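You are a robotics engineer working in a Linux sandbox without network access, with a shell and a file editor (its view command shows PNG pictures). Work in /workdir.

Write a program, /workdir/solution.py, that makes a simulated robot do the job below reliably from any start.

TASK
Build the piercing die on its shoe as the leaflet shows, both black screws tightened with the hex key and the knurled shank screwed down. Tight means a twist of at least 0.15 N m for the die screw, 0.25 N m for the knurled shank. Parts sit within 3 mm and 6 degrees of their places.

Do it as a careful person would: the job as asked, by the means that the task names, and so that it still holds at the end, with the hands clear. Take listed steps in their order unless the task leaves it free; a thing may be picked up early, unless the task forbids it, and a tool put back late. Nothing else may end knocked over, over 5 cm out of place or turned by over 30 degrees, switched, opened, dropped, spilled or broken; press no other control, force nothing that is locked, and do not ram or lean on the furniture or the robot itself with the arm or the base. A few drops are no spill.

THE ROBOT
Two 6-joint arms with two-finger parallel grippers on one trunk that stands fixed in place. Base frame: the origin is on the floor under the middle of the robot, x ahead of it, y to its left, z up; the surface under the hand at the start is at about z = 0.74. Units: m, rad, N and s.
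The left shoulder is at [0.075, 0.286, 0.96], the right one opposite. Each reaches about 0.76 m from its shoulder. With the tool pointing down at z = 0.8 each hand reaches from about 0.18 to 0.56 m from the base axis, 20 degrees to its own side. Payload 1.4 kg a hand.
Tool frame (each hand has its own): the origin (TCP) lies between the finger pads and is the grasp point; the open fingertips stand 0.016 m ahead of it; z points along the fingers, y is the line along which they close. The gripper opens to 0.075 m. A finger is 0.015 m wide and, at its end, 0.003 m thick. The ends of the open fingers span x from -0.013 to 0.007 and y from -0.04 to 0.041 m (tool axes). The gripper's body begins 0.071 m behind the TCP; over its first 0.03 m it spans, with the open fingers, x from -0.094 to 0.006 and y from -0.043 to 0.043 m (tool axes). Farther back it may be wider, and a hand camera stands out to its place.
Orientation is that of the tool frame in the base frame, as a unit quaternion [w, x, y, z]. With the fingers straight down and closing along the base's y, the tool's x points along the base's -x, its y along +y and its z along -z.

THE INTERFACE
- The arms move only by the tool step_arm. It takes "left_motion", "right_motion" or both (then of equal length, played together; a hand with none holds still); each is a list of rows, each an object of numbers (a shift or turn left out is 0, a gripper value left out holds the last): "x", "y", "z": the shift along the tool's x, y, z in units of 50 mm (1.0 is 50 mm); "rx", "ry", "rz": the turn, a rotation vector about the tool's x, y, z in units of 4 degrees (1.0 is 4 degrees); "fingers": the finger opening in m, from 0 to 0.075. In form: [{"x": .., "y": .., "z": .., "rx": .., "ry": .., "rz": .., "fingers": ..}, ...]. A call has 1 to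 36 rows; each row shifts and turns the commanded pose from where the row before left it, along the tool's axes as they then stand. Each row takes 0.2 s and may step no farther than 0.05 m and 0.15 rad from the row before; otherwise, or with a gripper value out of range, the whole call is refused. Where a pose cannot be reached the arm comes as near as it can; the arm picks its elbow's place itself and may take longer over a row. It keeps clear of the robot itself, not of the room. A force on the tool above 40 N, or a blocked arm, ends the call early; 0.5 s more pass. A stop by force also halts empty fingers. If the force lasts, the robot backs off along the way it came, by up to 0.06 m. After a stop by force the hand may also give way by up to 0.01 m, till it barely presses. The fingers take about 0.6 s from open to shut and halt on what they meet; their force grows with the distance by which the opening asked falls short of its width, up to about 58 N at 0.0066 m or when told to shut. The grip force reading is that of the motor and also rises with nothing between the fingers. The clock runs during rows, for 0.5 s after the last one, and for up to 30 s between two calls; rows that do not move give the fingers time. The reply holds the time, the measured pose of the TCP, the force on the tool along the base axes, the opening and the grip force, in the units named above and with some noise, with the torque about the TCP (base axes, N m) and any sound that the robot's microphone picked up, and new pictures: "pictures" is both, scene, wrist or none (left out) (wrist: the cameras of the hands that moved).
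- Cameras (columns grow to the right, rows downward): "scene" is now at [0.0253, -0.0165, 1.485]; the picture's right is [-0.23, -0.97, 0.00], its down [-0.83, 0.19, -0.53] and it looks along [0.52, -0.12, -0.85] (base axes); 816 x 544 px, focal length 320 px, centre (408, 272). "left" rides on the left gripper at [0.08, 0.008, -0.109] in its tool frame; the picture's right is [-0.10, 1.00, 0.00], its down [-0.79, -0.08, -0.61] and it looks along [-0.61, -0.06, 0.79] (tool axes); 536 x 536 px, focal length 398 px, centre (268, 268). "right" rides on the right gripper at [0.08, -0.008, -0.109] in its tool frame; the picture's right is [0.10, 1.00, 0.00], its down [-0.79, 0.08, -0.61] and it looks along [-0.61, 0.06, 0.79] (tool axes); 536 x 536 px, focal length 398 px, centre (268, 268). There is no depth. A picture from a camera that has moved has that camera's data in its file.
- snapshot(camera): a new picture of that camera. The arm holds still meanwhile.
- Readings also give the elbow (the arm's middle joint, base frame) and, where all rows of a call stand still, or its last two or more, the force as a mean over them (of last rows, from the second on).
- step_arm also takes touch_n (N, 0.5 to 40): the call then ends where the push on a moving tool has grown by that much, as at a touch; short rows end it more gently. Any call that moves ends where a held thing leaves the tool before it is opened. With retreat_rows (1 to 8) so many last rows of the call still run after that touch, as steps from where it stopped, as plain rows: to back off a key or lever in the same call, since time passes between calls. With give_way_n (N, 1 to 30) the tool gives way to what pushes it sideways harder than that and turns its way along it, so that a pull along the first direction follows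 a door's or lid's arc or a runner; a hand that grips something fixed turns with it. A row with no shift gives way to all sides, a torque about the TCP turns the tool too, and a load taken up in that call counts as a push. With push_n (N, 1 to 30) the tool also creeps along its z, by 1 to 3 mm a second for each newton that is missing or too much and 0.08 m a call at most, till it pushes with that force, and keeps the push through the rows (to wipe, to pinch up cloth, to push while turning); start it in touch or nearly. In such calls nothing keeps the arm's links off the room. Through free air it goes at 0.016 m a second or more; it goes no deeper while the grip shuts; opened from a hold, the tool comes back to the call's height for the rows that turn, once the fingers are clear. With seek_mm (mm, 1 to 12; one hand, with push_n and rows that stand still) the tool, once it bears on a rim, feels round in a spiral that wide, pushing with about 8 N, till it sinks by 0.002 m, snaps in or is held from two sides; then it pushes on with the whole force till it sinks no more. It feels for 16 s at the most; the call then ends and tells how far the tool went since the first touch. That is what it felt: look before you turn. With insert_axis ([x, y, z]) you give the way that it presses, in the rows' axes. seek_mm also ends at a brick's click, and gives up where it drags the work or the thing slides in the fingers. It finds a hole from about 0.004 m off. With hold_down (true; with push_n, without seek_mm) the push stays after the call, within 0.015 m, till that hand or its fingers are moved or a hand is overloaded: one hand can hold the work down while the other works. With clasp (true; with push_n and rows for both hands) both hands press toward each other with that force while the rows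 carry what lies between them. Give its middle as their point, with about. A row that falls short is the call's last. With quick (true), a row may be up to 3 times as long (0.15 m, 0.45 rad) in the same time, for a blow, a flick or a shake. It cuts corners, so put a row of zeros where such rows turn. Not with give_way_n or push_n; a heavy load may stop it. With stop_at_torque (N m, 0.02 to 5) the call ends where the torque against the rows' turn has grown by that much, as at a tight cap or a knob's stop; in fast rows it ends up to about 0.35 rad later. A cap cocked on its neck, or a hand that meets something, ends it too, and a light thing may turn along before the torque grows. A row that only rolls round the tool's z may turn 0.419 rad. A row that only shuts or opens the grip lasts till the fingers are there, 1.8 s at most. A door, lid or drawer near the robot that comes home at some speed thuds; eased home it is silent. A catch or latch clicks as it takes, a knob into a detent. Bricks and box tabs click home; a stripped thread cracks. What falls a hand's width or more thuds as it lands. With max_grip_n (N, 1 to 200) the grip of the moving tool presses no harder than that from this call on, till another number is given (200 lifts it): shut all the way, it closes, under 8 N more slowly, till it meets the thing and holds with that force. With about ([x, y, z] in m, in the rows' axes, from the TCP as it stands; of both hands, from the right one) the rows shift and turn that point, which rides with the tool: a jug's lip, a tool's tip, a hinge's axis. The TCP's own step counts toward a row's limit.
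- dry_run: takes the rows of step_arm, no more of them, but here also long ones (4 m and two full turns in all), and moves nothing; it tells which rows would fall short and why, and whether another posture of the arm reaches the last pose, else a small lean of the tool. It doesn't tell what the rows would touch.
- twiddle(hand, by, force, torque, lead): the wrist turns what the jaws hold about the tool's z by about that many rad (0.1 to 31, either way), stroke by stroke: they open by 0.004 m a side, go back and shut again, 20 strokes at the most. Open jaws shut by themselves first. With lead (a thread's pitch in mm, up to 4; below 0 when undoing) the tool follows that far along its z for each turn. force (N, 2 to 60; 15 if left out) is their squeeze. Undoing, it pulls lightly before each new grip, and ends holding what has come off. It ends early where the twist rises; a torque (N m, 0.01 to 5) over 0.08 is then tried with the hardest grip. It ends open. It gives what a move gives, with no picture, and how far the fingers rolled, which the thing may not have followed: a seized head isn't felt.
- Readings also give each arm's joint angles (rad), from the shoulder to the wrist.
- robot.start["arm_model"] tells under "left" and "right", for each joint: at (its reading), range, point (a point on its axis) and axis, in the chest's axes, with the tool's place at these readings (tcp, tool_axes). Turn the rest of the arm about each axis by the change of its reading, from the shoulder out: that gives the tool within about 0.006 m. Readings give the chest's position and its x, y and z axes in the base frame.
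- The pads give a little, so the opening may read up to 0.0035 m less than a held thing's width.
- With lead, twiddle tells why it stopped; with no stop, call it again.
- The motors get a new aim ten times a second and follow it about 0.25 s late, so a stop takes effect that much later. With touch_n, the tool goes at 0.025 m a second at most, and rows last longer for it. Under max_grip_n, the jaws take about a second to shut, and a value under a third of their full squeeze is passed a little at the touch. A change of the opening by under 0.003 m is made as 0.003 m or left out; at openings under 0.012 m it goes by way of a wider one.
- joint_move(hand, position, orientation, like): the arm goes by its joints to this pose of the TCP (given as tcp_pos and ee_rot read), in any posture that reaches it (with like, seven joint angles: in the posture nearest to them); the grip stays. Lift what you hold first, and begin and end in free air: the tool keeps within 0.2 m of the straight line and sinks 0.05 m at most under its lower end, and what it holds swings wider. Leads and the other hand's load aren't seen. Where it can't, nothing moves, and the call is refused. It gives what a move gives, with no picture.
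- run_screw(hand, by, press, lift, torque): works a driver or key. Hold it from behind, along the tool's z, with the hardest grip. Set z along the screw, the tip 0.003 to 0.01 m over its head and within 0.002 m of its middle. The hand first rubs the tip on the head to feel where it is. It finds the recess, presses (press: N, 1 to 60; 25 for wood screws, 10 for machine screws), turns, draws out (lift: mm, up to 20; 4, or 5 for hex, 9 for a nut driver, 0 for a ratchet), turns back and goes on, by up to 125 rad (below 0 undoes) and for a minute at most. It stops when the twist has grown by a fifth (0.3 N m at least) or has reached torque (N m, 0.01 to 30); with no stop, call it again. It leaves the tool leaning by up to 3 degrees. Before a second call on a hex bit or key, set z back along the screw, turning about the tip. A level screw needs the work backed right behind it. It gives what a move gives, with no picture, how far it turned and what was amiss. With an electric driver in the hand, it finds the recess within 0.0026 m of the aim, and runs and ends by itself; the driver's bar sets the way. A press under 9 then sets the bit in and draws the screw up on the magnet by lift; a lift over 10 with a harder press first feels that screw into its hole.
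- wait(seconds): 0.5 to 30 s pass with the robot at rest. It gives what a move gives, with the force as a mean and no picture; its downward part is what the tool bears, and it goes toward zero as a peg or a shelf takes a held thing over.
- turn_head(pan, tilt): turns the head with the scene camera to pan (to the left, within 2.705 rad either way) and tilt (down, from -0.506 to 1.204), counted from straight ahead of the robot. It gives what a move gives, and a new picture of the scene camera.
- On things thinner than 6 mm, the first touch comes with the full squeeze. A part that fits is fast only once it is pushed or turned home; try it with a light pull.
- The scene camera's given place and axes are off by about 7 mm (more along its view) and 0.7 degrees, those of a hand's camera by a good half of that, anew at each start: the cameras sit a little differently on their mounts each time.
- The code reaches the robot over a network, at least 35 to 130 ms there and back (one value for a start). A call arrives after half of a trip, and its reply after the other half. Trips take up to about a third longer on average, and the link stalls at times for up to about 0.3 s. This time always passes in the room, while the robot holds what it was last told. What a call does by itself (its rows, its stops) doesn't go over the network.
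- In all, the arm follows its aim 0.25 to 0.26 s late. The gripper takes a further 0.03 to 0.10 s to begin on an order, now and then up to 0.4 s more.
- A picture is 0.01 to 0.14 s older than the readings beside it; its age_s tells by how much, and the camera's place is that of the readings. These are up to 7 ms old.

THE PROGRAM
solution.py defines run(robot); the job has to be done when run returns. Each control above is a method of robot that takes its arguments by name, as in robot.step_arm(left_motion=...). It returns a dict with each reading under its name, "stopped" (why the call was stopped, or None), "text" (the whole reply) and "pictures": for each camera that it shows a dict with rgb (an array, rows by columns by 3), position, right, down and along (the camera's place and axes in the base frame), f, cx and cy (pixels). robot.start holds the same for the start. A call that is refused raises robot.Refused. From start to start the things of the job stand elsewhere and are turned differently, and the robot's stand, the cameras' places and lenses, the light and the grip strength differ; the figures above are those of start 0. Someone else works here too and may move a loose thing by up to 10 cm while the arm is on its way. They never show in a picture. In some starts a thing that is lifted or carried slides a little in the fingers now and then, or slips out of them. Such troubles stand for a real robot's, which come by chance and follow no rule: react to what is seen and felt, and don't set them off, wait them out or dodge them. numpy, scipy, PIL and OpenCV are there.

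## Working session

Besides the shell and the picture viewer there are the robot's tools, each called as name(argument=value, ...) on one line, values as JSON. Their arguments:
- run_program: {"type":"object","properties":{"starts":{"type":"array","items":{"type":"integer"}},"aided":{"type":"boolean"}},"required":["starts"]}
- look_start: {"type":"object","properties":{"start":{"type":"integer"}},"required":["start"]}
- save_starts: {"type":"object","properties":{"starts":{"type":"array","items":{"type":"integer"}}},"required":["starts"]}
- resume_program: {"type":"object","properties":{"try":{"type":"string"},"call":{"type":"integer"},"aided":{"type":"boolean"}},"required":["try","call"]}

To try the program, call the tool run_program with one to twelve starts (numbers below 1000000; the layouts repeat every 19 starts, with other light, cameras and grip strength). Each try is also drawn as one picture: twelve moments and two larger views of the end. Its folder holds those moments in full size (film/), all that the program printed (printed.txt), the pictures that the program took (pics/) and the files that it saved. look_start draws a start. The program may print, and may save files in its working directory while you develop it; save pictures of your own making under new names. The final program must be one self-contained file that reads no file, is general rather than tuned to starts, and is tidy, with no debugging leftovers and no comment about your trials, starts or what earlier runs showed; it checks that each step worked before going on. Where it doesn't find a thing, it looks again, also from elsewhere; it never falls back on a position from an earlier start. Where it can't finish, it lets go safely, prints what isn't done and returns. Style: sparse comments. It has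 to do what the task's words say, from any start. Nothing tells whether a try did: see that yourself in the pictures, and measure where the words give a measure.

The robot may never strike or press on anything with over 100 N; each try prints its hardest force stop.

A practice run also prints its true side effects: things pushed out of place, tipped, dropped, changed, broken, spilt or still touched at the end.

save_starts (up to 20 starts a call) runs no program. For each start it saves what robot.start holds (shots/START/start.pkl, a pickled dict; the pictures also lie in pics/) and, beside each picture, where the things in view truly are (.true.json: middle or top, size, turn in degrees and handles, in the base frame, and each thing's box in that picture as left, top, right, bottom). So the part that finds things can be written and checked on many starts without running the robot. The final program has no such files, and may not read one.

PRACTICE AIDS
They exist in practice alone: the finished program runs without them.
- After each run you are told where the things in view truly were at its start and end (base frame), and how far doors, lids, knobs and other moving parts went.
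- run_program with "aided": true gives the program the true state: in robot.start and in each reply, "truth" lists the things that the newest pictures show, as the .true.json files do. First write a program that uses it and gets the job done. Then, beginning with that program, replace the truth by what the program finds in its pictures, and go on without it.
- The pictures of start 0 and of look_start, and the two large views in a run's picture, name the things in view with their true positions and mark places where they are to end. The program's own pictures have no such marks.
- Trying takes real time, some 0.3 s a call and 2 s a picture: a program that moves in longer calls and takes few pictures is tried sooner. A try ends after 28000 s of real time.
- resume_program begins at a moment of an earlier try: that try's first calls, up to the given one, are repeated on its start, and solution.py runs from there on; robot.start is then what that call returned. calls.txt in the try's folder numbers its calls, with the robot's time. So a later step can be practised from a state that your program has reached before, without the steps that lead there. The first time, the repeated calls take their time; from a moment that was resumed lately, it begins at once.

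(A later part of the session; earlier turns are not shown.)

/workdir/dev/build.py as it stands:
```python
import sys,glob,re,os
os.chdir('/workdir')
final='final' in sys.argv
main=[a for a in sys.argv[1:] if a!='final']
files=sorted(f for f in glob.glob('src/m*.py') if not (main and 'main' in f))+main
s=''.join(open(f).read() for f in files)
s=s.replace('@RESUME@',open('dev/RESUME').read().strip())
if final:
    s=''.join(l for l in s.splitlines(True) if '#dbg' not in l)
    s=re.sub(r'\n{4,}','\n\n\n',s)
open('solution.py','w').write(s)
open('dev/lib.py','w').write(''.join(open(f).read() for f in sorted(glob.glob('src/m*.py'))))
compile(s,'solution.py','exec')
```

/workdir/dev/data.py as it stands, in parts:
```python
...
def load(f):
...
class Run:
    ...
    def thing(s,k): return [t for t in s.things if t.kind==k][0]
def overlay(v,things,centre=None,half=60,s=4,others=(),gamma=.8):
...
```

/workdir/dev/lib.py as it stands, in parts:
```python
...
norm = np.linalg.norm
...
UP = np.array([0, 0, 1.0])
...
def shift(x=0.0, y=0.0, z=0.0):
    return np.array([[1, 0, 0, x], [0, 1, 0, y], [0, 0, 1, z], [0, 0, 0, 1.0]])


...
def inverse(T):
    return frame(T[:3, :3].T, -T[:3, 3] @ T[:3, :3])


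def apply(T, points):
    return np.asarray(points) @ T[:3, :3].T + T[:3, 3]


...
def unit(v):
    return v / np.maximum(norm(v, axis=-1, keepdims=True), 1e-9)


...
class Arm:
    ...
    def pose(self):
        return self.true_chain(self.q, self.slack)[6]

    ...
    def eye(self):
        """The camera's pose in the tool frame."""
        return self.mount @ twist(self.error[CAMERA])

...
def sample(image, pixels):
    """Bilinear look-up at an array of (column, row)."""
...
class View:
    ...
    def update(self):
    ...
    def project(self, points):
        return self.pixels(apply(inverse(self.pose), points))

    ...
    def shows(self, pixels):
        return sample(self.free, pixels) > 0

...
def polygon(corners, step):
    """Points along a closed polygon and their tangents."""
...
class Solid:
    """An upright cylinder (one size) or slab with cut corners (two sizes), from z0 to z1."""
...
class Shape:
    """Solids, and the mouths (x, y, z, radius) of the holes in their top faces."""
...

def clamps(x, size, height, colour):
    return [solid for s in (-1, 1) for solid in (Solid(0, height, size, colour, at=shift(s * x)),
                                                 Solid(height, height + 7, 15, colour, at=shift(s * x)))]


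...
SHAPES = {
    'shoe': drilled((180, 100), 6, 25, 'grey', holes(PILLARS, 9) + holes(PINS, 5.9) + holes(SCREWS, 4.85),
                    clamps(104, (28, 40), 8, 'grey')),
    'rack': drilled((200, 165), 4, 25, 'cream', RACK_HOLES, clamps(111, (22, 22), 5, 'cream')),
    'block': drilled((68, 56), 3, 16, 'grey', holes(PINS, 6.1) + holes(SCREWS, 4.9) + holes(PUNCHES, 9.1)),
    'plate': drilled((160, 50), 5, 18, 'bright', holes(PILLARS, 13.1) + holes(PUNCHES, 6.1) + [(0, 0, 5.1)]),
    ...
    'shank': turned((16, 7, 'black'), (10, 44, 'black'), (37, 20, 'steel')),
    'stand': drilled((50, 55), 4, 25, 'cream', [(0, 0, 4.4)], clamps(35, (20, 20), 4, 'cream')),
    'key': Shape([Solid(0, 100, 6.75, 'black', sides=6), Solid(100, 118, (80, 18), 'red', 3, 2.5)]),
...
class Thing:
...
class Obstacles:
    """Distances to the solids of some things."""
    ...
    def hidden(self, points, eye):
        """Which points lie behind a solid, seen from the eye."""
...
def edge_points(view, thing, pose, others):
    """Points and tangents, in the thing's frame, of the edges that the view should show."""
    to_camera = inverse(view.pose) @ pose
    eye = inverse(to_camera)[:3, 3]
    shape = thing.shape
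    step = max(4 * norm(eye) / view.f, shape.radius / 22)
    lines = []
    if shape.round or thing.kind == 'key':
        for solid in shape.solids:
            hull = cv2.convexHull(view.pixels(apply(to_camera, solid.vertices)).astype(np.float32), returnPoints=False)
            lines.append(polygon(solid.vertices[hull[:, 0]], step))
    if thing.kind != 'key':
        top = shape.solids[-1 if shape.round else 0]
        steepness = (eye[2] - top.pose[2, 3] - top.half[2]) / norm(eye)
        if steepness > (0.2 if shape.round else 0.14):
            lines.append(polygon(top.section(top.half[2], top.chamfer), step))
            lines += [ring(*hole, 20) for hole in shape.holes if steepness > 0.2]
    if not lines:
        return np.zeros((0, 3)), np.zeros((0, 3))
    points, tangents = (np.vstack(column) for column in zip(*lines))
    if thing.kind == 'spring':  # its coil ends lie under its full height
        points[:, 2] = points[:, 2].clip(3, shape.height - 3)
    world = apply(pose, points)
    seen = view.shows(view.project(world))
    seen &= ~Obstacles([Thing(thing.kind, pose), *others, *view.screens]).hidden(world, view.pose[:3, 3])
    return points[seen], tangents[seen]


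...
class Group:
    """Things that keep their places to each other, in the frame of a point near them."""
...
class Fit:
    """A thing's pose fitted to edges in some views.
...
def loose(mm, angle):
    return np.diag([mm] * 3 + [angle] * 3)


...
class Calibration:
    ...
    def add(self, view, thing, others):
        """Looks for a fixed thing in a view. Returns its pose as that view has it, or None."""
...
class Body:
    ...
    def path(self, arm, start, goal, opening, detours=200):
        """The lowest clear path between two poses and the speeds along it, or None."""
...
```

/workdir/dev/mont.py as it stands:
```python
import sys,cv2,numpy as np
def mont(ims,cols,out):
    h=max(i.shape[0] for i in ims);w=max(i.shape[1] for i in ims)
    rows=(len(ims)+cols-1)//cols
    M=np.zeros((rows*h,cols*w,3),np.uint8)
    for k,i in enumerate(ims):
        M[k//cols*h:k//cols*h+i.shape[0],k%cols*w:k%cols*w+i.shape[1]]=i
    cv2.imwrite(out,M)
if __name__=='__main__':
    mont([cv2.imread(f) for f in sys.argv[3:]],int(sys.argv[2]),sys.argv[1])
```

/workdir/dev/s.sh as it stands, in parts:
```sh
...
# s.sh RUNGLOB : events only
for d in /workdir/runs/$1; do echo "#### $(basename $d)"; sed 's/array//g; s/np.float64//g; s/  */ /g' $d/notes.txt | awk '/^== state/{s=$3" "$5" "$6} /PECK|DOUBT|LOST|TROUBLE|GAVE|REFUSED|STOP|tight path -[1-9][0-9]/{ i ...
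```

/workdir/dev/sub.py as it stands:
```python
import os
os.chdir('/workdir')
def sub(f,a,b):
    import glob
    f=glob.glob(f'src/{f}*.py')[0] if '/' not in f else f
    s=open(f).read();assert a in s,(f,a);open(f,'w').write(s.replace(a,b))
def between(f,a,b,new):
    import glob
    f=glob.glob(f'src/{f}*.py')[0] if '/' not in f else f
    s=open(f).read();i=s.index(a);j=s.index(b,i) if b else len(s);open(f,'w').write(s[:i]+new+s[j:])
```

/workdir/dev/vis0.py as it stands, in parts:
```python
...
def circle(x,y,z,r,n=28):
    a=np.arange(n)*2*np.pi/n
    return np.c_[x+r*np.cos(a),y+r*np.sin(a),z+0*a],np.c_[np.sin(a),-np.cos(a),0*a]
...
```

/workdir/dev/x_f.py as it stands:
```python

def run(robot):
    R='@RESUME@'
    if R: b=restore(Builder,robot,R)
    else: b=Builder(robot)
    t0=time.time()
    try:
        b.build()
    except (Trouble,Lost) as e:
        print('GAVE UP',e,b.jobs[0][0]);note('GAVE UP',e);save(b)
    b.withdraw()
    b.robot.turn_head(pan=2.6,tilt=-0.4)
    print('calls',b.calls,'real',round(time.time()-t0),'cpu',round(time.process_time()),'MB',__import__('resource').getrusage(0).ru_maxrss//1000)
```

```bash
cd /workdir && f(){ sed 's/array//g; s/np.float64//g; s/  */ /g; s/\[ /[/g; s/ \]/]/g' runs/$1/notes.txt; }; f 059_start49 | grep -E "key plan|way back|sight key|^key |^stand " | head -8; f 059_start49 | grep -v "wide" | awk '/^== state 1210/{f=1} f' | cut -c1-190 | head -64; cat dev/sh.py
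```

```text
key 1.95 2.31 0.71 [-3.5 11. 0.] [553.7 -701.47 6.05] 89.29
stand 2.12 4.0 0.65 [0. -0.5 0.] [553.35 -701.28 -0.24] 88.61
 sight key 0.95 96 [-1.19 -0.77 2.6]
key plan 15.37 right tilt 56.0 12 [126, 126]
 sight key 0.96 103 [0.35 -2.87 2.53]
 way back 10.0 0.17 0.3
 sight key 0.94 79 [0.03 -1.21 1.98]
 sight key 0.88 80 [0.65 -0.03 0.57]
== state 1210 
 lag right [4.18 1.85 0.26] [6.5 0.31 0.21] None
 vantages 3 [(576, 107, 11), (591, 98, 7)] barred 1
 host right 0.0 0 [0. 0. 0. 0. 0. 0.] [2. 2. 2.]
 host left 0.42 33 [-1.86 -1.1 2.08 0. 0.05 -0.] [3.5 3.5 3.5]
 host left 0.3 33 [-0.42 -0.24 0.91 0.07 0.01 -0.01] [3.5 3.5 3.5]
 track 3 0.88 169 [0.18 1.09 -3.01] slip [-0.1 -0.1 -0.28 -0.05 0.12 0.24] arm [-0.95 1.67 -0.24] [2.2 1.57 1.59]
 miss [0.04 -0.09 -0.58]
 down 11.74 4.71 [3.4 -2.27] F [-0.9 1.3 4.7] 0.2
 host right 0.0 0 [0. 0. 0. 0. 0. 0.] [2. 2. 2.]
 host left 0.41 32 [-0.45 -0.15 0.26 0.07 0.01 -0.01] [3.5 3.5 3.5]
 host left 0.29 52 [-0.67 0.22 -2.46 -0.01 0.03 -0.] [3.5 3.5 3.5]
 track 3 0.88 157 [0.63 1.26 -0.59] slip [-0.04 -0.03 -0.27 0.08 0.5 0.01] arm [-0.04 2.32 -0.97] [2.25 1.57 1.75]
 foot [6.31 -4.2 -7.02]
 PECK 0.0 0.0 inf
 host right 0.0 0 [0. 0. 0. 0. 0. 0.] [2. 2. 2.]
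 host left 0.33 33 [-0.77 -0.99 2.79 0.03 0.05 0.01] [3.5 3.5 3.5]
 host left 0.33 33 [-1.29 -0.32 0.96 0.07 0. -0.01] [3.5 3.5 3.5]
 track 3 0.87 164 [0.21 1.07 -1.21] slip [-0.07 -0.35 -0.58 0.04 0.66 -0.01] arm [0.76 2.55 -2.45] [2.06 1.57 1.58]
 miss [1.9 -1.46 1.26]
 miss [1.03 -0.96 -0.4]
 miss [0.14 -0.27 -2.65]
 down 10.5 1.79 [4.27 -3.65] F [-1.2 0.7 5.6] -0.1
 host right 0.0 0 [0. 0. 0. 0. 0. 0.] [2. 2. 2.]
 host left 0.19 32 [0.5 0.09 -0.32 0.06 -0. -0.01] [3.5 3.5 3.5]
 host left 0.27 33 [-0.87 -0.45 1.18 -0.01 0.01 0.01] [3.5 3.5 3.5]
 track 3 0.85 150 [0.37 1.7 -0.41] slip [0.51 0.2 -0.34 0.08 0.48 0.] arm [1.35 3.44 -2.72] [2.08 1.57 1.75]
 foot [6.99 -4.89 -8.5]
 PECK -0.0 0.0 inf
 host right 0.0 0 [0. 0. 0. 0. 0. 0.] [2. 2. 2.]
 host left 0.76 33 [2.01 1.51 -3.94 0.03 -0.03 -0.02] [1.05 1.92 0.66]
 host left 0.36 33 [-0.86 -0.36 0.94 0.08 0.02 -0.01] [3.5 3.5 3.5]
 track 3 0.85 162 [0.58 0.05 -1.19] slip [0.08 -0.13 -0.26 0.03 -0.24 0.03] arm [1.96 3.6 -3.91] [2.02 0.87 1.03]
 miss [1.24 -0.86 -0.03]
 miss [1.21 -0.87 -1.13]
 miss [-0.47 -0.14 -2.16]
 down 9.33 3.2 [0.88 -1.95] F [0.3 0.5 3.9] -0.4
 host right 0.0 0 [0. 0. 0. 0. 0. 0.] [2. 2. 2.]
 host left 0.27 33 [-0.78 -0.28 0.69 0.07 0.01 -0.01] [3.5 3.5 3.5]
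 host left 0.78 49 [1.74 1.68 -4.24 -0.04 -0.05 -0.] [0.82 1.89 0.56]
 track 3 0.85 143 [-1.5 0.19 -0.02] slip [0.27 0.07 -0.28 0.09 0.03 -0.05] arm [0.6 3.57 -3.87] [2.08 0.69 1.75]
 foot [2.2 -1.83 -9.31]
 down 8.58 -1 [4.42 -4.62] F [-0.9 1.4 5.7] 2.8
 PECK -0.41 1.75 8.58
 host right 0.0 0 [0. 0. 0. 0. 0. 0.] [2. 2. 2.]
 host left 0.87 53 [1.79 1.76 -4.27 -0.03 -0.05 -0.] [0.82 1.89 0.55]
 host left 0.19 32 [0.31 -0.04 0.49 0.07 0.01 -0.01] [3.5 3.5 3.5]
 track 3 0.91 154 [-1.69 0.32 -1.29] slip [0.29 0.11 -0.23 0.07 0.13 -0.03] arm [-0.96 3.57 -5.09] [2.02 0.66 0.97]
 miss [-0.44 0.17 -0.97]
 down 6.7 -1 [3.35 -3.4] F [-4. 3.3 4.7] 0.5
 host right 0.0 0 [0. 0. 0. 0. 0. 0.] [2. 2. 2.]
 host left 0.0 0 [0.61 -0.08 0.69 0.07 0. -0.01] [3.5 3.5 3.5]
 host left 0.5 32 [-0.62 -0.94 3.18 -0.04 0.05 0.02] [1.15 1.92 0.63]
 track 3 0.89 148 [0.84 0.48 0.67] slip [0.19 -0.05 0.03 0.04 0.19 0.01] arm [-0. 3.84 -4.32] [2.08 0.99 1.75]
 foot [5.16 -3.31 -10.5]
 down 8.74 -1 [6.47 -5.62] F [3.5 -1.5 4.6] 2.3
 PECK -1.72 0.52 8.74
 host right 0.0 0 [0. 0. 0. 0. 0. 0.] [2. 2. 2.]
 host left 0.52 33 [-2.01 -1.44 3.83 -0.01 0.04 0.01] [1.13 1.9 0.62]
 host left 0.45 33 [3.09 0.5 -1.18 0.06 0.01 0.] [0.93 1.99 0.69]
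 track 3 0.75 153 [-3.12 0.03 -0.79] slip [0.19 -0.2 -0.56 0. -0.47 0.03] arm [-3.09 4.04 -5.12] [1.97 0.88 0.86]
 miss [1.57 -0.59 1.01]
 miss [0.74 -0.23 -1.94]
 down 7.73 2.01 [2.21 -2.55] F [-4.6 3.2 4.9] 0.6
import sys,glob,cv2
from mont import mont
d=sorted(glob.glob(f'/workdir/runs/{sys.argv[1]}'))[-1];pat=sys.argv[2] if len(sys.argv)>2 else '';lo,hi=(int(a) for a in sys.argv[3:5]) if len(sys.argv)>4 else (0,1e9)
F=[f for f in sorted(glob.glob(d+'/shots/*.png')) if any(p in f.split('/')[-1] for p in pat.split(',')) and lo<=int(f.split('/')[-1][:4])<=hi][:16]
mont([cv2.imread(f) for f in F],4 if len(F)>6 or len(F)==4 else min(3,len(F)),'/workdir/v/a.png');print(len(F))
```

```bash
cd /workdir/dev && python sh.py 059_start32 track,nohost 920 960
```

```text
15
```

View /workdir/v/a.png

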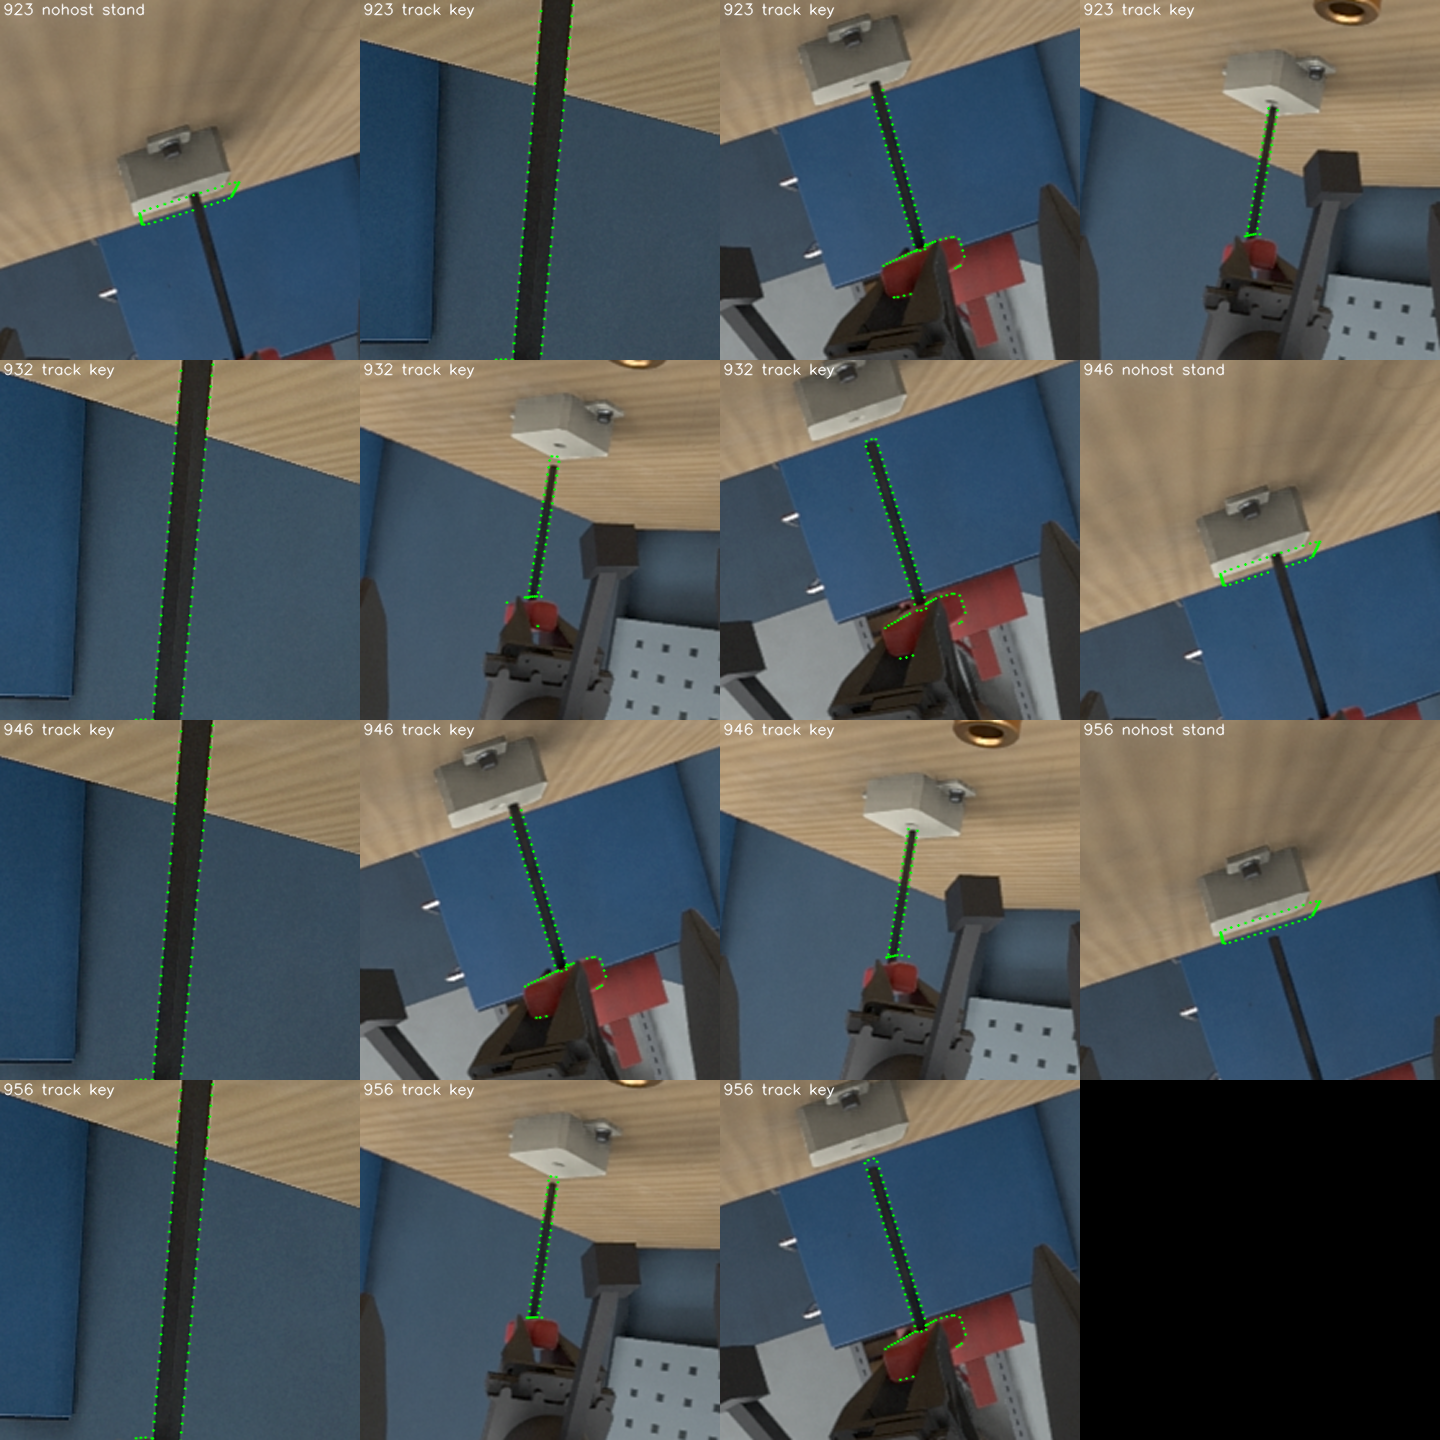

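```bash
cd /workdir/dev && cat > g2.py <<'E'
# stand overlays with all hull edges from 'key' shots: g2.py RUN...
from data import *
import sys
ims=[]
for run in sys.argv[1:]:
    F=[pickle.load(open(f,'rb')) for f in sorted(glob.glob(f'../runs/{run}/shots/*_key.pkl'))]
    F=sorted(F,key=lambda s:norm(s['view'].pose[:3,3]-s['things'][1].middle))[:3]
    for s in F:
        v=s['view'];st=Thing('stand',s['things'][1].pose)
        fit=Fit([v],st,st.pose,loose(2,.005),[s['things'][0]]);st.pose=fit.pose
        half=int(58*398/norm(v.pose[:3,3]-st.middle));S=450/half/2
        c=np.clip(v.project(st.middle).astype(int),half,536-half)
        im=cv2.resize(v.rgb[c[1]-half:c[1]+half,c[0]-half:c[0]+half,::-1],(450,450),interpolation=cv2.INTER_CUBIC)
        for so in st.shape.solids:
            P=v.project(apply(st.pose,so.vertices));h=cv2.convexHull(P.astype(np.float32),returnPoints=False)[:,0]
            for p in v.project(apply(st.pose,polygon(so.vertices[h],2.5)[0])): cv2.circle(im,tuple(np.round(((p-c+half+.5)*S-.5)*8).astype(int).tolist()),6,(0,0,255),-1,cv2.LINE_AA,3)
        ims.append(im)
mont(ims,3,'/workdir/v/a.png')
E
python g2.py 059_start22 059_start24 059_start32
```

```text
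(no output)
```

View /workdir/v/a.png

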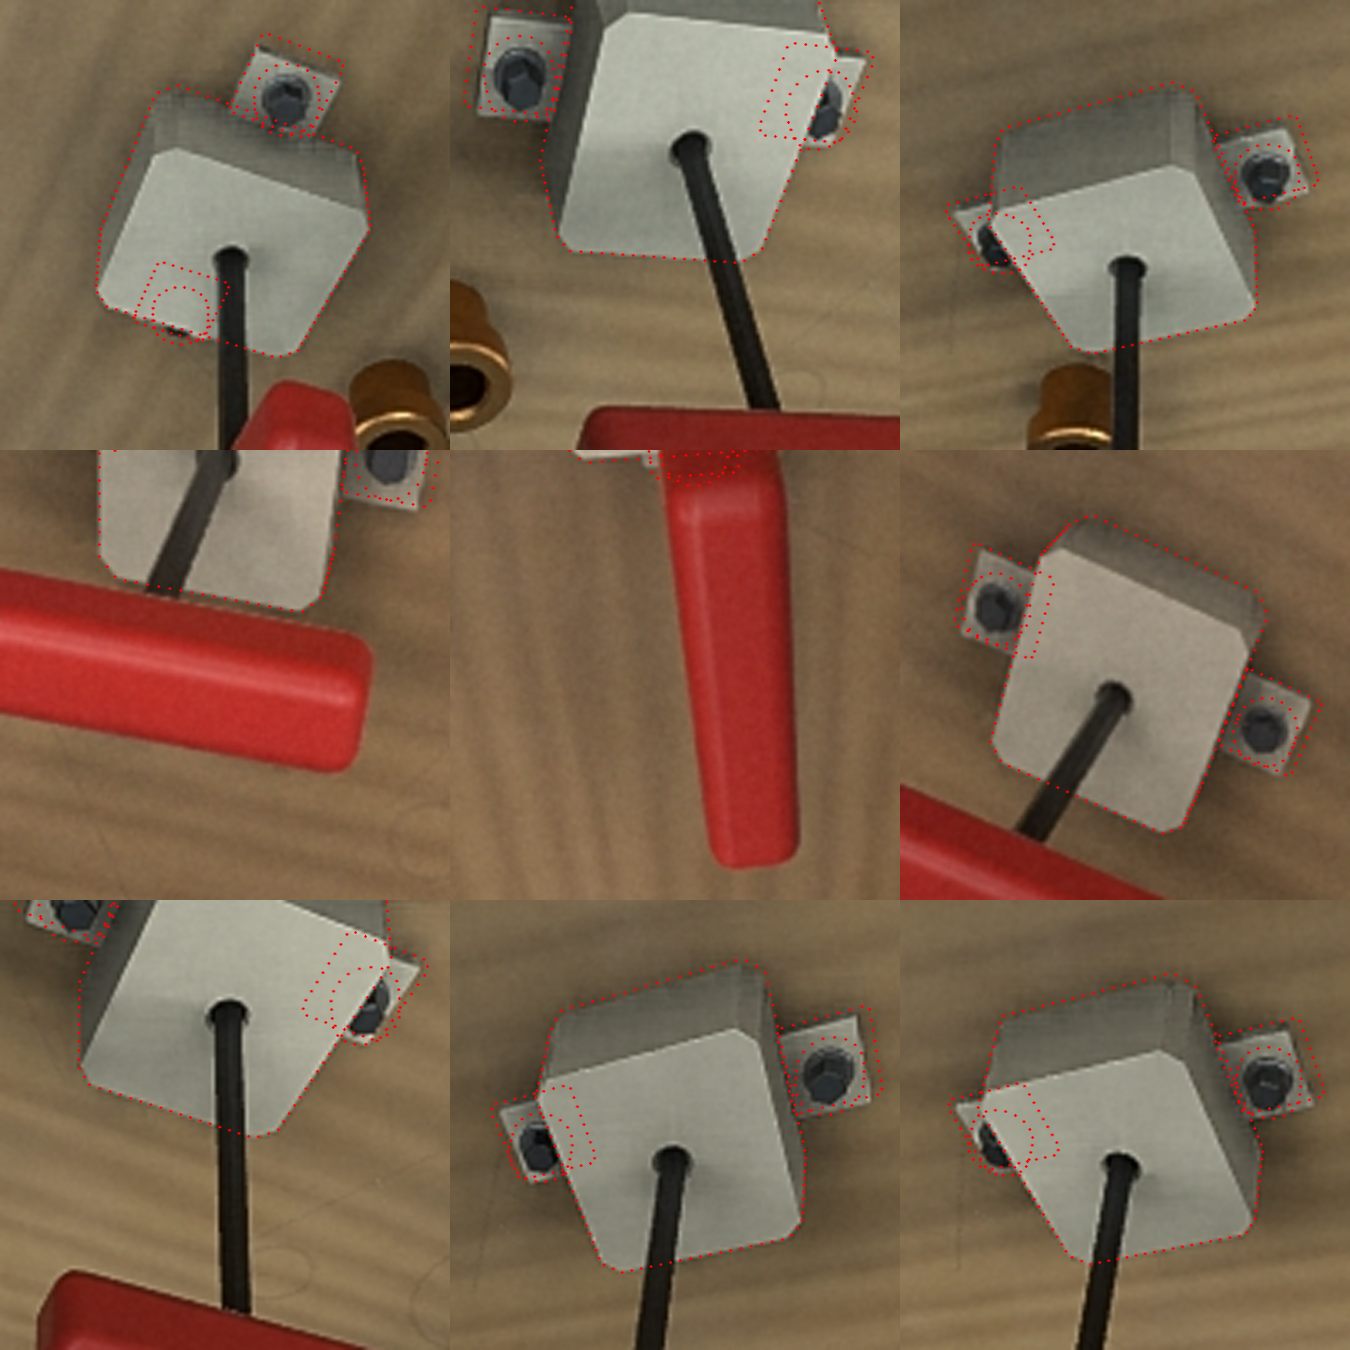

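```bash
cd /workdir && cat src/m2_view.py | sed -n 1,69p; sed -n 1,161p src/m1_arm.py | grep -n "def \|astray" 
```

```text
# ---------------------------------------------------------------- pictures

def camera_frame(picture):
    u, _, v = np.linalg.svd(np.c_[picture['right'], picture['down'], picture['along']])
    return frame(u @ v, 1000 * np.array(picture['position']) - BENCH)


def sample(image, pixels):
    """Bilinear look-up at an array of (column, row)."""
    points = np.asarray(pixels, np.float32).reshape(-1, 2)
    count = len(points)
    grid = np.zeros((-(-count // 1024) * 1024 or 1024, 2), np.float32)
    grid[:count] = points
    values = cv2.remap(image, grid.reshape(-1, 1024, 2), None, cv2.INTER_LINEAR)
    return values.reshape(len(grid), *image.shape[2:])[:count].reshape(*np.shape(pixels)[:-1], *image.shape[2:])


class View:
    """A picture with its camera's pose; that of a hand camera follows the arm's calibration."""
    play, carries, screens = np.zeros((3, 3)), None, ()

    def __init__(self, picture, arm=None):
        self.rgb = np.ascontiguousarray(picture['rgb'])
        self.f = picture['f']
        self.centre = np.array([picture['cx'], picture['cy']]) - 0.5
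        self.arm = arm
        self.pose = camera_frame(picture)
        if arm:
            self.q, self.slack, self.width = arm.q, arm.slack, arm.width
        self.update()

    def update(self):
        self.free = np.zeros(self.rgb.shape[:2], np.uint8)
        self.free[2:-2, 2:-2] = 1
        if self.arm:
            self.tool = self.arm.true_chain(self.q, self.slack)[6]
            self.pose = self.tool @ self.arm.eye
            for side in (-1, 1):
                slices = [[(x, side * (self.width / 2 + y), z) for x, y in ((7, 0), (7, thick), (low, 0))]
                          for z, low, thick in FINGER]
                for a, b in zip(slices, slices[1:]):
                    self.hide(apply(self.tool, a + b), 4)
            self.hide(apply(self.tool, list(product((7,), (-150, 150), (-54, -105)))), 4)

    def hide(self, points, border=2):
        local = apply(inverse(self.pose), points)
        if (local[:, 2] > 5).all():
            hull = cv2.convexHull(np.round(self.pixels(local)).astype(np.int32))
            cv2.fillConvexPoly(self.free, hull, 0)
            cv2.polylines(self.free, [hull], True, 0, 2 * border)

    def pixels(self, local):
        return local[..., :2] / np.maximum(local[..., 2:], 1) * self.f + self.centre

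    def project(self, points):
        return self.pixels(apply(inverse(self.pose), points))

    def on_plane(self, pixels, z):
        rays = (np.asarray(pixels) - self.centre) / self.f @ self.pose[:3, :2].T + self.pose[:3, 2]
        return self.pose[:3, 3] + rays * (z - self.pose[2, 3]) / np.minimum(rays[..., 2:], -1e-3)

    def shows(self, pixels):
        return sample(self.free, pixels) > 0

    @property
    def image(self):
        return cv2.GaussianBlur(self.rgb.astype(np.float32), (0, 0), 0.7)
21:    def __init__(self, name, start):
28:        self.slack, self.astray = 0.0, np.zeros(3)
36:    def set_error(self, error):
42:    def read(self, reply):
54:    def chain(self, q):
63:    def solve(self, T, straightest=0.0):
77:    def load(self, q):
87:    def deflection(self, load, slack):
93:    def stand(self):
94:        return shift(*self.base + self.astray) @ twist(self.error[MOUNT]) @ shift(*-self.base)
96:    def true_chain(self, q, slack):
100:    def pose(self):
104:    def eye(self):
108:    def joints_for(self, T):
115:    def nearest(self, T):
118:    def margin(self, T):
125:    def camera_jacobian(self, q, slack):
134:    def skeleton(self, T):
142:    def around(self, swing, radius, z, tilt=0.0, roll=0.0):
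147:    def arc(self, A, B):
```

```bash
cd /workdir && PYTHONPATH=dev python - <<'E'
from sub import *
sub('m4_',"""    if shape.round or thing.kind == 'key':
        for solid in shape.solids:
""","""    if shape.round or thing.kind in ('key', 'stand'):
        for solid in shape.solids:
""")
sub('m3_',"""def clamps(x, size, height, colour):
    return [solid for s in (-1, 1) for solid in (Solid(0, height, size, colour, at=shift(s * x)),
                                                 Solid(height, height + 7, 15, colour, at=shift(s * x)))]""","""def clamps(x, size, height, colour, bolt=(15, 7)):
    return [solid for s in (-1, 1) for solid in (Solid(0, height, size, colour, at=shift(s * x)),
                                                 Solid(height, height + bolt[1], bolt[0], colour, at=shift(s * x)))]""")
E
python dev/build.py dev/x_common.py dev/x_f.py; cd dev; cat > g3.py <<'E'
from data import *
import lib,sys
lib.note=lambda*a:0
V=[]
for d in sorted(glob.glob('../runs/059*'))+sorted(glob.glob('../runs/057*')):
    F=[pickle.load(open(f,'rb')) for f in sorted(glob.glob(d+'/shots/*_key.pkl'))]
    for s in sorted(F,key=lambda s:norm(s['view'].pose[:3,3]-s['things'][1].middle))[:3]:
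        v=s['view'];st=Thing('stand',s['things'][1].pose);st.shape=Shape(SHAPES['stand'].solids[:1],SHAPES['stand'].holes)
        fit=Fit([v],st,st.pose,loose(2,.005),[s['things'][0]])
        if fit.share>.6 and fit.count>40: V.append((v,v.image,fit.pose,s['things'][0]))
print(len(V))
def score(x,which):
    sh=Shape(SHAPES['stand'].solids[:1]+clamps(x[0],(x[1],x[2]),x[3],'cream',(x[4],x[5])),SHAPES['stand'].holes);tot=[]
    for v,im,T,key in V:
        st=Thing('stand',T);st.shape=sh
        for so in sh.solids[1+which::2]:
            h=cv2.convexHull(v.project(apply(T,so.vertices)).astype(np.float32),returnPoints=False)[:,0];P,t=polygon(so.vertices[h],2)
            W=apply(T,P);ok=v.shows(v.project(W))&~Obstacles([st,key]).hidden(W,v.pose[:3,3])
            px=v.project(W);n=unit(v.project(apply(T,P+.1*t))-px)[:,::-1]*(-1,1)
            tot+=list(np.minimum(norm(sample(im,px+.7*n)-sample(im,px-.7*n),axis=1),60)[ok])
    return np.mean(tot)
x=np.array([34,18,19,3,11,5.])
for it in range(2):
    for i,w in((0,1),(1,0),(2,0),(3,0),(4,1),(5,1)):
        c=[(score(x+np.eye(6)[i]*d,w),d) for d in(-1.5,-1,-.5,0,.5,1,1.5)];x[i]+=max(c)[1];print(i,x,round(max(c)[0],1))
E
export OMP_NUM_THREADS=1 OPENBLAS_NUM_THREADS=1; python g3.py | tail -7
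```

```text
5 [35.  16.5 17.5  4.  10.5  5.5] 41.3
0 [35.  16.5 17.5  4.  10.5  5.5] 41.3
1 [35.  15.5 17.5  4.  10.5  5.5] 26.1
2 [35.  15.5 17.   4.  10.5  5.5] 26.3
3 [35.  15.5 17.   4.5 10.5  5.5] 26.7
4 [35.  15.5 17.   4.5 10.5  5.5] 41.1
5 [35.  15.5 17.   4.5 10.5  5. ] 41.3
```

```bash
cd /workdir && PYTHONPATH=dev python - <<'E'
from sub import *
sub('m3_',"clamps(35, (20, 20), 4, 'cream'))","clamps(35, (16.5, 17), 4, 'cream', (10.5, 5.5)))")
E
python dev/build.py dev/x_common.py dev/x_f.py; cd dev; cat > g4.py <<'E'
from data import *
import lib,sys
lib.note=lambda*a:0
ims=[]
for d in sorted(glob.glob('../runs/05[3789]*')):
    n=0;seen=set()
    for f in sorted(glob.glob(d+'/shots/*_track.pkl')):
        c=int(f.split('/')[-1][:4])
        if os.path.getsize(f)<10 or c<440: continue
        s=pickle.load(open(f,'rb'));v=s['view']
        if s['things'][0].kind!='key' or v.carries is not None: continue
        st=[t for t in s['all'] if t.kind=='stand'][0]
        if norm((st.pose-s['things'][0].pose)[:2,3])>30: continue
        v.update();k=tuple((v.pose[:3,3]/30).round())
        if k in seen: continue
        seen.add(k);st.shape=SHAPES['stand'];g=Group([st],st.pose[:3,3]+25*UP)
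        fit=Fit([v],g,g.pose,loose(2,.005),s['all'],(7,4,2,2))
        e=v.pose[:3,3]-g.pose[:3,3]
        print(d[-11:],c,round(norm(e)),round(np.degrees(np.arcsin(unit(e)[2]))),'%.2f'%fit.share,fit.count,(fit.pose-g.pose)[:3,3].round(1),np.sqrt(fit.covariance.diagonal()[:3]).round(1) if fit.share else '')
        T=fit.pose@inverse(g.pose)@st.pose
        if unit(e)[2]<.3:
            im=overlay(v,[Thing('stand',T)],T[:3,3]+15*UP,int(60*398/norm(e)),1,s['all'][:0]) if 0 else None
            h=int(60*398/norm(e));im=cv2.resize(overlay(v,[Thing('stand',T)],T[:3,3]+15*UP,h,300/h/2),(300,300));cv2.putText(im,f'{d[-11:]} {fit.share:.2f}',(3,14),0,.5,(255,255,255));ims.append(im)
mont(ims[-20:],5,'/workdir/v/a.png')
E
export OMP_NUM_THREADS=1 OPENBLAS_NUM_THREADS=1; timeout 550 python g4.py | tail -60
```

```text
/053_start6 1122 417 16 0.75 135 [ 3.5  2.8 -2.6] [1.1 1.3 0.6]
/053_start6 1651 405 14 0.70 145 [ 1.   1.6 -2.3] [1.2 1.2 0.5]
/053_start6 1651 486 14 0.86 113 [-1.1  1.1 -2.6] [0.6 1.7 0.6]
/053_start7 1006 521 15 0.80 119 [-1.7  0.2 -1.2] [0.6 1.7 0.6]
/053_start7 1006 425 13 0.79 133 [-1.   0.4 -1.4] [1.2 1.3 0.5]
/053_start7 1222 473 18 0.81 123 [ 0.   0.9 -2.5] [1.3 1.2 0.6]
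/053_start7 1222 439 16 0.82 117 [-3.5  0.5 -2.1] [0.6 1.6 0.6]
/053_start7 1235 472 17 0.68 121 [-0.3  0.7 -0.9] [1.3 1.2 0.7]
/053_start7 1244 440 16 0.78 117 [-4.5  0.2 -1.7] [0.6 1.7 0.6]
/053_start8 1039 419 17 0.83 139 [-0.4  0.3 -2.1] [1.3 1.1 0.6]
/053_start8 1039 472 18 0.81 128 [-3.  -0.5 -2. ] [0.5 1.6 0.6]
/053_start8 1061 472 18 0.79 128 [-3.2 -1.  -1.4] [0.5 1.6 0.6]
057_start12 534 488 17 0.76 127 [ 1.7  0.6 -1.5] [0.5 1.7 0.6]
057_start12 534 408 16 0.84 101 [-0.2  0.3 -1.9] [1.  1.4 0.6]
057_start12 1048 445 15 0.82 98 [ 1.   0.7 -0.8] [1.2 1.3 0.6]
057_start12 1048 487 19 0.76 127 [-2.3 -0.8  0. ] [0.5 1.6 0.7]
057_start12 1343 467 14 0.79 130 [-1.2  0.  -1.9] [0.5 1.7 0.6]
057_start12 1343 417 15 0.91 89 [ 0.3  0.2 -1.5] [1.1 1.3 0.6]
057_start17 955 464 14 0.75 130 [ 0.3  1.1 -3.1] [0.5 1.7 0.6]
057_start21 922 410 19 0.83 144 [-0.4  1.2 -3. ] [1.1 1.1 0.6]
057_start27 837 379 12 0.76 157 [1.2 1.1 0.1] [0.4 1.5 0.5]
057_start27 837 374 12 0.79 155 [3.3 3.8 0.4] [1.2 1.  0.5]
057_start27 1382 360 15 0.75 155 [3.1 3.5 0.2] [1.3 0.9 0.5]
057_start27 1382 438 16 0.75 138 [-1.9 -0.7  3.1] [0.4 1.6 0.6]
057_start33 1066 480 17 0.82 121 [-2.  -0.  -3.9] [1.1 1.3 0.6]
057_start33 1066 532 14 0.74 108 [-3.8  0.1 -2. ] [0.5 1.8 0.6]
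/057_start7 964 507 16 0.77 123 [-2. -0.  2.] [0.4 1.7 0.6]
/057_start7 964 394 13 0.78 142 [-2.6 -0.6 -1.2] [1.  1.4 0.5]
/057_start7 1418 447 20 0.75 130 [-3.6 -2.3  0. ] [1.1 1.3 0.7]
/057_start7 1418 475 13 0.75 118 [-3.7 -0.   1.7] [0.5 1.7 0.6]
058_start12 2061 563 15 0.84 113 [ 2.3  0.1 -1.1] [0.4 1.7 0.6]
058_start12 2061 452 16 0.85 131 [ 0.5  0.7 -1.3] [1.2 1.2 0.6]
059_start22 894 359 12 0.73 155 [-0.3  0.9 -1.2] [1.8 1.8 1.7]
059_start23 1033 454 15 0.80 132 [ 2.1  3.1 -3.4] [1.2 1.2 0.6]
059_start23 1033 549 17 0.83 115 [-2.1  0.2 -2.3] [0.5 1.7 0.7]
059_start23 1287 453 11 0.85 94 [ 1.1  0.9 -2. ] [0.5 1.7 0.5]
059_start23 1287 403 9 0.80 127 [ 1.1  0.8 -3.2] [1.2 1.2 0.4]
059_start24 819 438 18 0.79 138 [-1.9  1.3 -5. ] [0.4 1.5 0.6]
059_start28 1020 398 16 0.85 146 [ 1.8  2.3 -2.7] [1.1 1.1 0.6]
059_start28 1020 585 16 0.79 110 [-1.5  0.3 -0.9] [0.5 1.8 0.6]
059_start28 1239 397 10 0.81 127 [1.2 0.4 0.1] [1.2 1.1 0.5]
059_start28 1239 462 15 0.80 124 [-0.5 -0.2 -1.8] [0.6 1.6 0.6]
059_start28 1668 452 18 0.88 131 [ 2.3  2.2 -0.5] [1.2 1.2 0.6]
059_start28 1668 495 17 0.83 126 [-1.5 -0.5 -0.4] [0.5 1.6 0.6]
059_start28 1791 386 13 0.74 151 [ 2.5  2.5 -2.3] [1.2 1.1 0.5]
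059_start28 1791 531 14 0.75 118 [-2.2 -1.1  0.8] [0.5 1.7 0.6]
059_start31 1042 542 14 0.75 115 [-2.4 -0.  -1.4] [0.5 1.8 0.6]
059_start31 1042 386 13 0.90 59 [-0.2 -0.2 -3.1] [1.2 1.5 0.6]
059_start31 1226 445 16 0.76 131 [-3.  -0.3 -2.3] [0.5 1.6 0.6]
059_start31 1226 444 11 0.87 55 [-1.8 -1.8 -0.8] [1.5 1.5 0.6]
059_start31 1245 444 11 0.75 51 [-1.5 -1.2 -0.9] [1.5 1.6 0.6]
059_start31 1899 542 21 0.82 114 [-4.4 -0.7 -1.2] [0.5 1.7 0.7]
059_start32 906 478 16 0.78 125 [-0.9 -0.  -2.9] [1.3 1.2 0.6]
059_start32 906 378 9 0.57 137 [ 1.4  0.5 -0.9] [0.5 1.6 0.5]
059_start49 924 568 9 0.49 88 [1.  0.6 0.3] [1.8 1.9 1.7]
059_start49 924 566 11 0.53 89 [-1.6 -0.7  4. ] [1.2 1.8 0.6]
059_start49 1225 578 12 0.80 107 [ 0.4 -0.3 -1.6] [1.8 1.9 1.7]
059_start49 1225 593 8 0.51 89 [-0.5  0.3 -0.8] [1.7 1.9 1.7]
059_start67 1237 535 17 0.81 116 [ 0.9  0.6 -2.8] [0.5 1.7 0.6]
059_start67 1237 437 16 0.81 132 [ 1.4  2.4 -3.1] [1.1 1.3 0.6]
```

View /workdir/v/a.png

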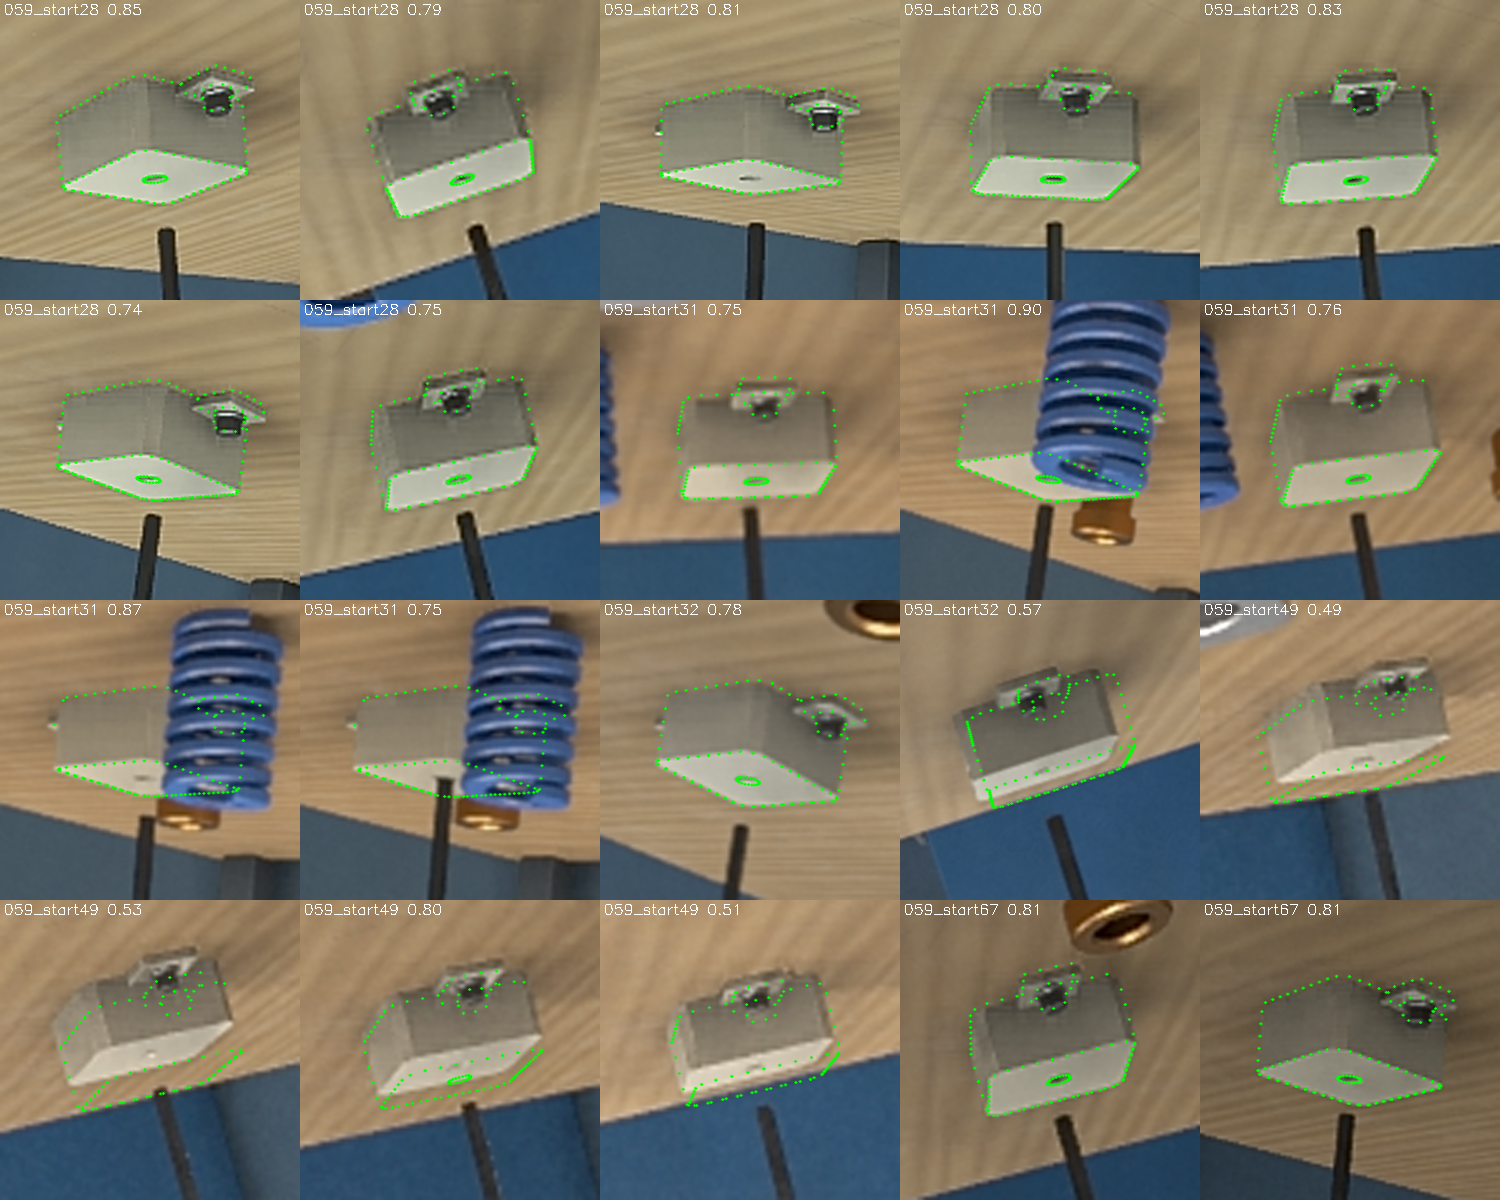

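```bash
cd /workdir/dev && sed -i 's/v.update();k=/v.update();v.play=np.zeros((3,3));k=/' g4.py && sed -i "s/glob.glob('..\/runs\/05\[3789\]\*')/glob.glob('..\/runs\/'+sys.argv[1])/" g4.py && export OMP_NUM_THREADS=1 OPENBLAS_NUM_THREADS=1; timeout 550 python g4.py '059_start[34]*'| tail -60
```

```text
059_start31 1042 542 14 0.73 115 [-2.5 -0.1 -1.4] [0.3 1.7 0.4]
059_start31 1042 386 13 0.90 59 [-0.3 -0.2 -3.2] [1.1 1.4 0.5]
059_start31 1226 445 16 0.76 131 [-3.1 -0.4 -2.4] [0.3 1.5 0.5]
059_start31 1226 444 11 0.85 55 [-2.3 -2.2 -0.9] [1.3 1.4 0.4]
059_start31 1245 444 11 0.71 51 [-1.7 -1.3 -0.9] [1.3 1.4 0.4]
059_start31 1899 542 21 0.81 114 [-4.6 -0.8 -1.2] [0.3 1.6 0.6]
059_start32 906 478 16 0.78 125 [-0.8 -0.1 -3. ] [1.2 1.  0.5]
059_start32 906 378 9 0.58 137 [ 1.5  0.6 -1. ] [0.2 1.4 0.3]
059_start49 924 568 9 0.44 88 [2.  0.8 0.9] [1.1 1.8 0.4]
059_start49 924 566 11 0.52 89 [-1.9 -0.7  4.2] [0.8 1.8 0.4]
059_start49 1225 578 12 0.62 107 [ 0.7  0.2 -5.6] [0.7 1.8 0.5]
059_start49 1225 593 8 0.47 89 [-1.8  0.5 -3.2] [0.4 1.8 0.4]
```

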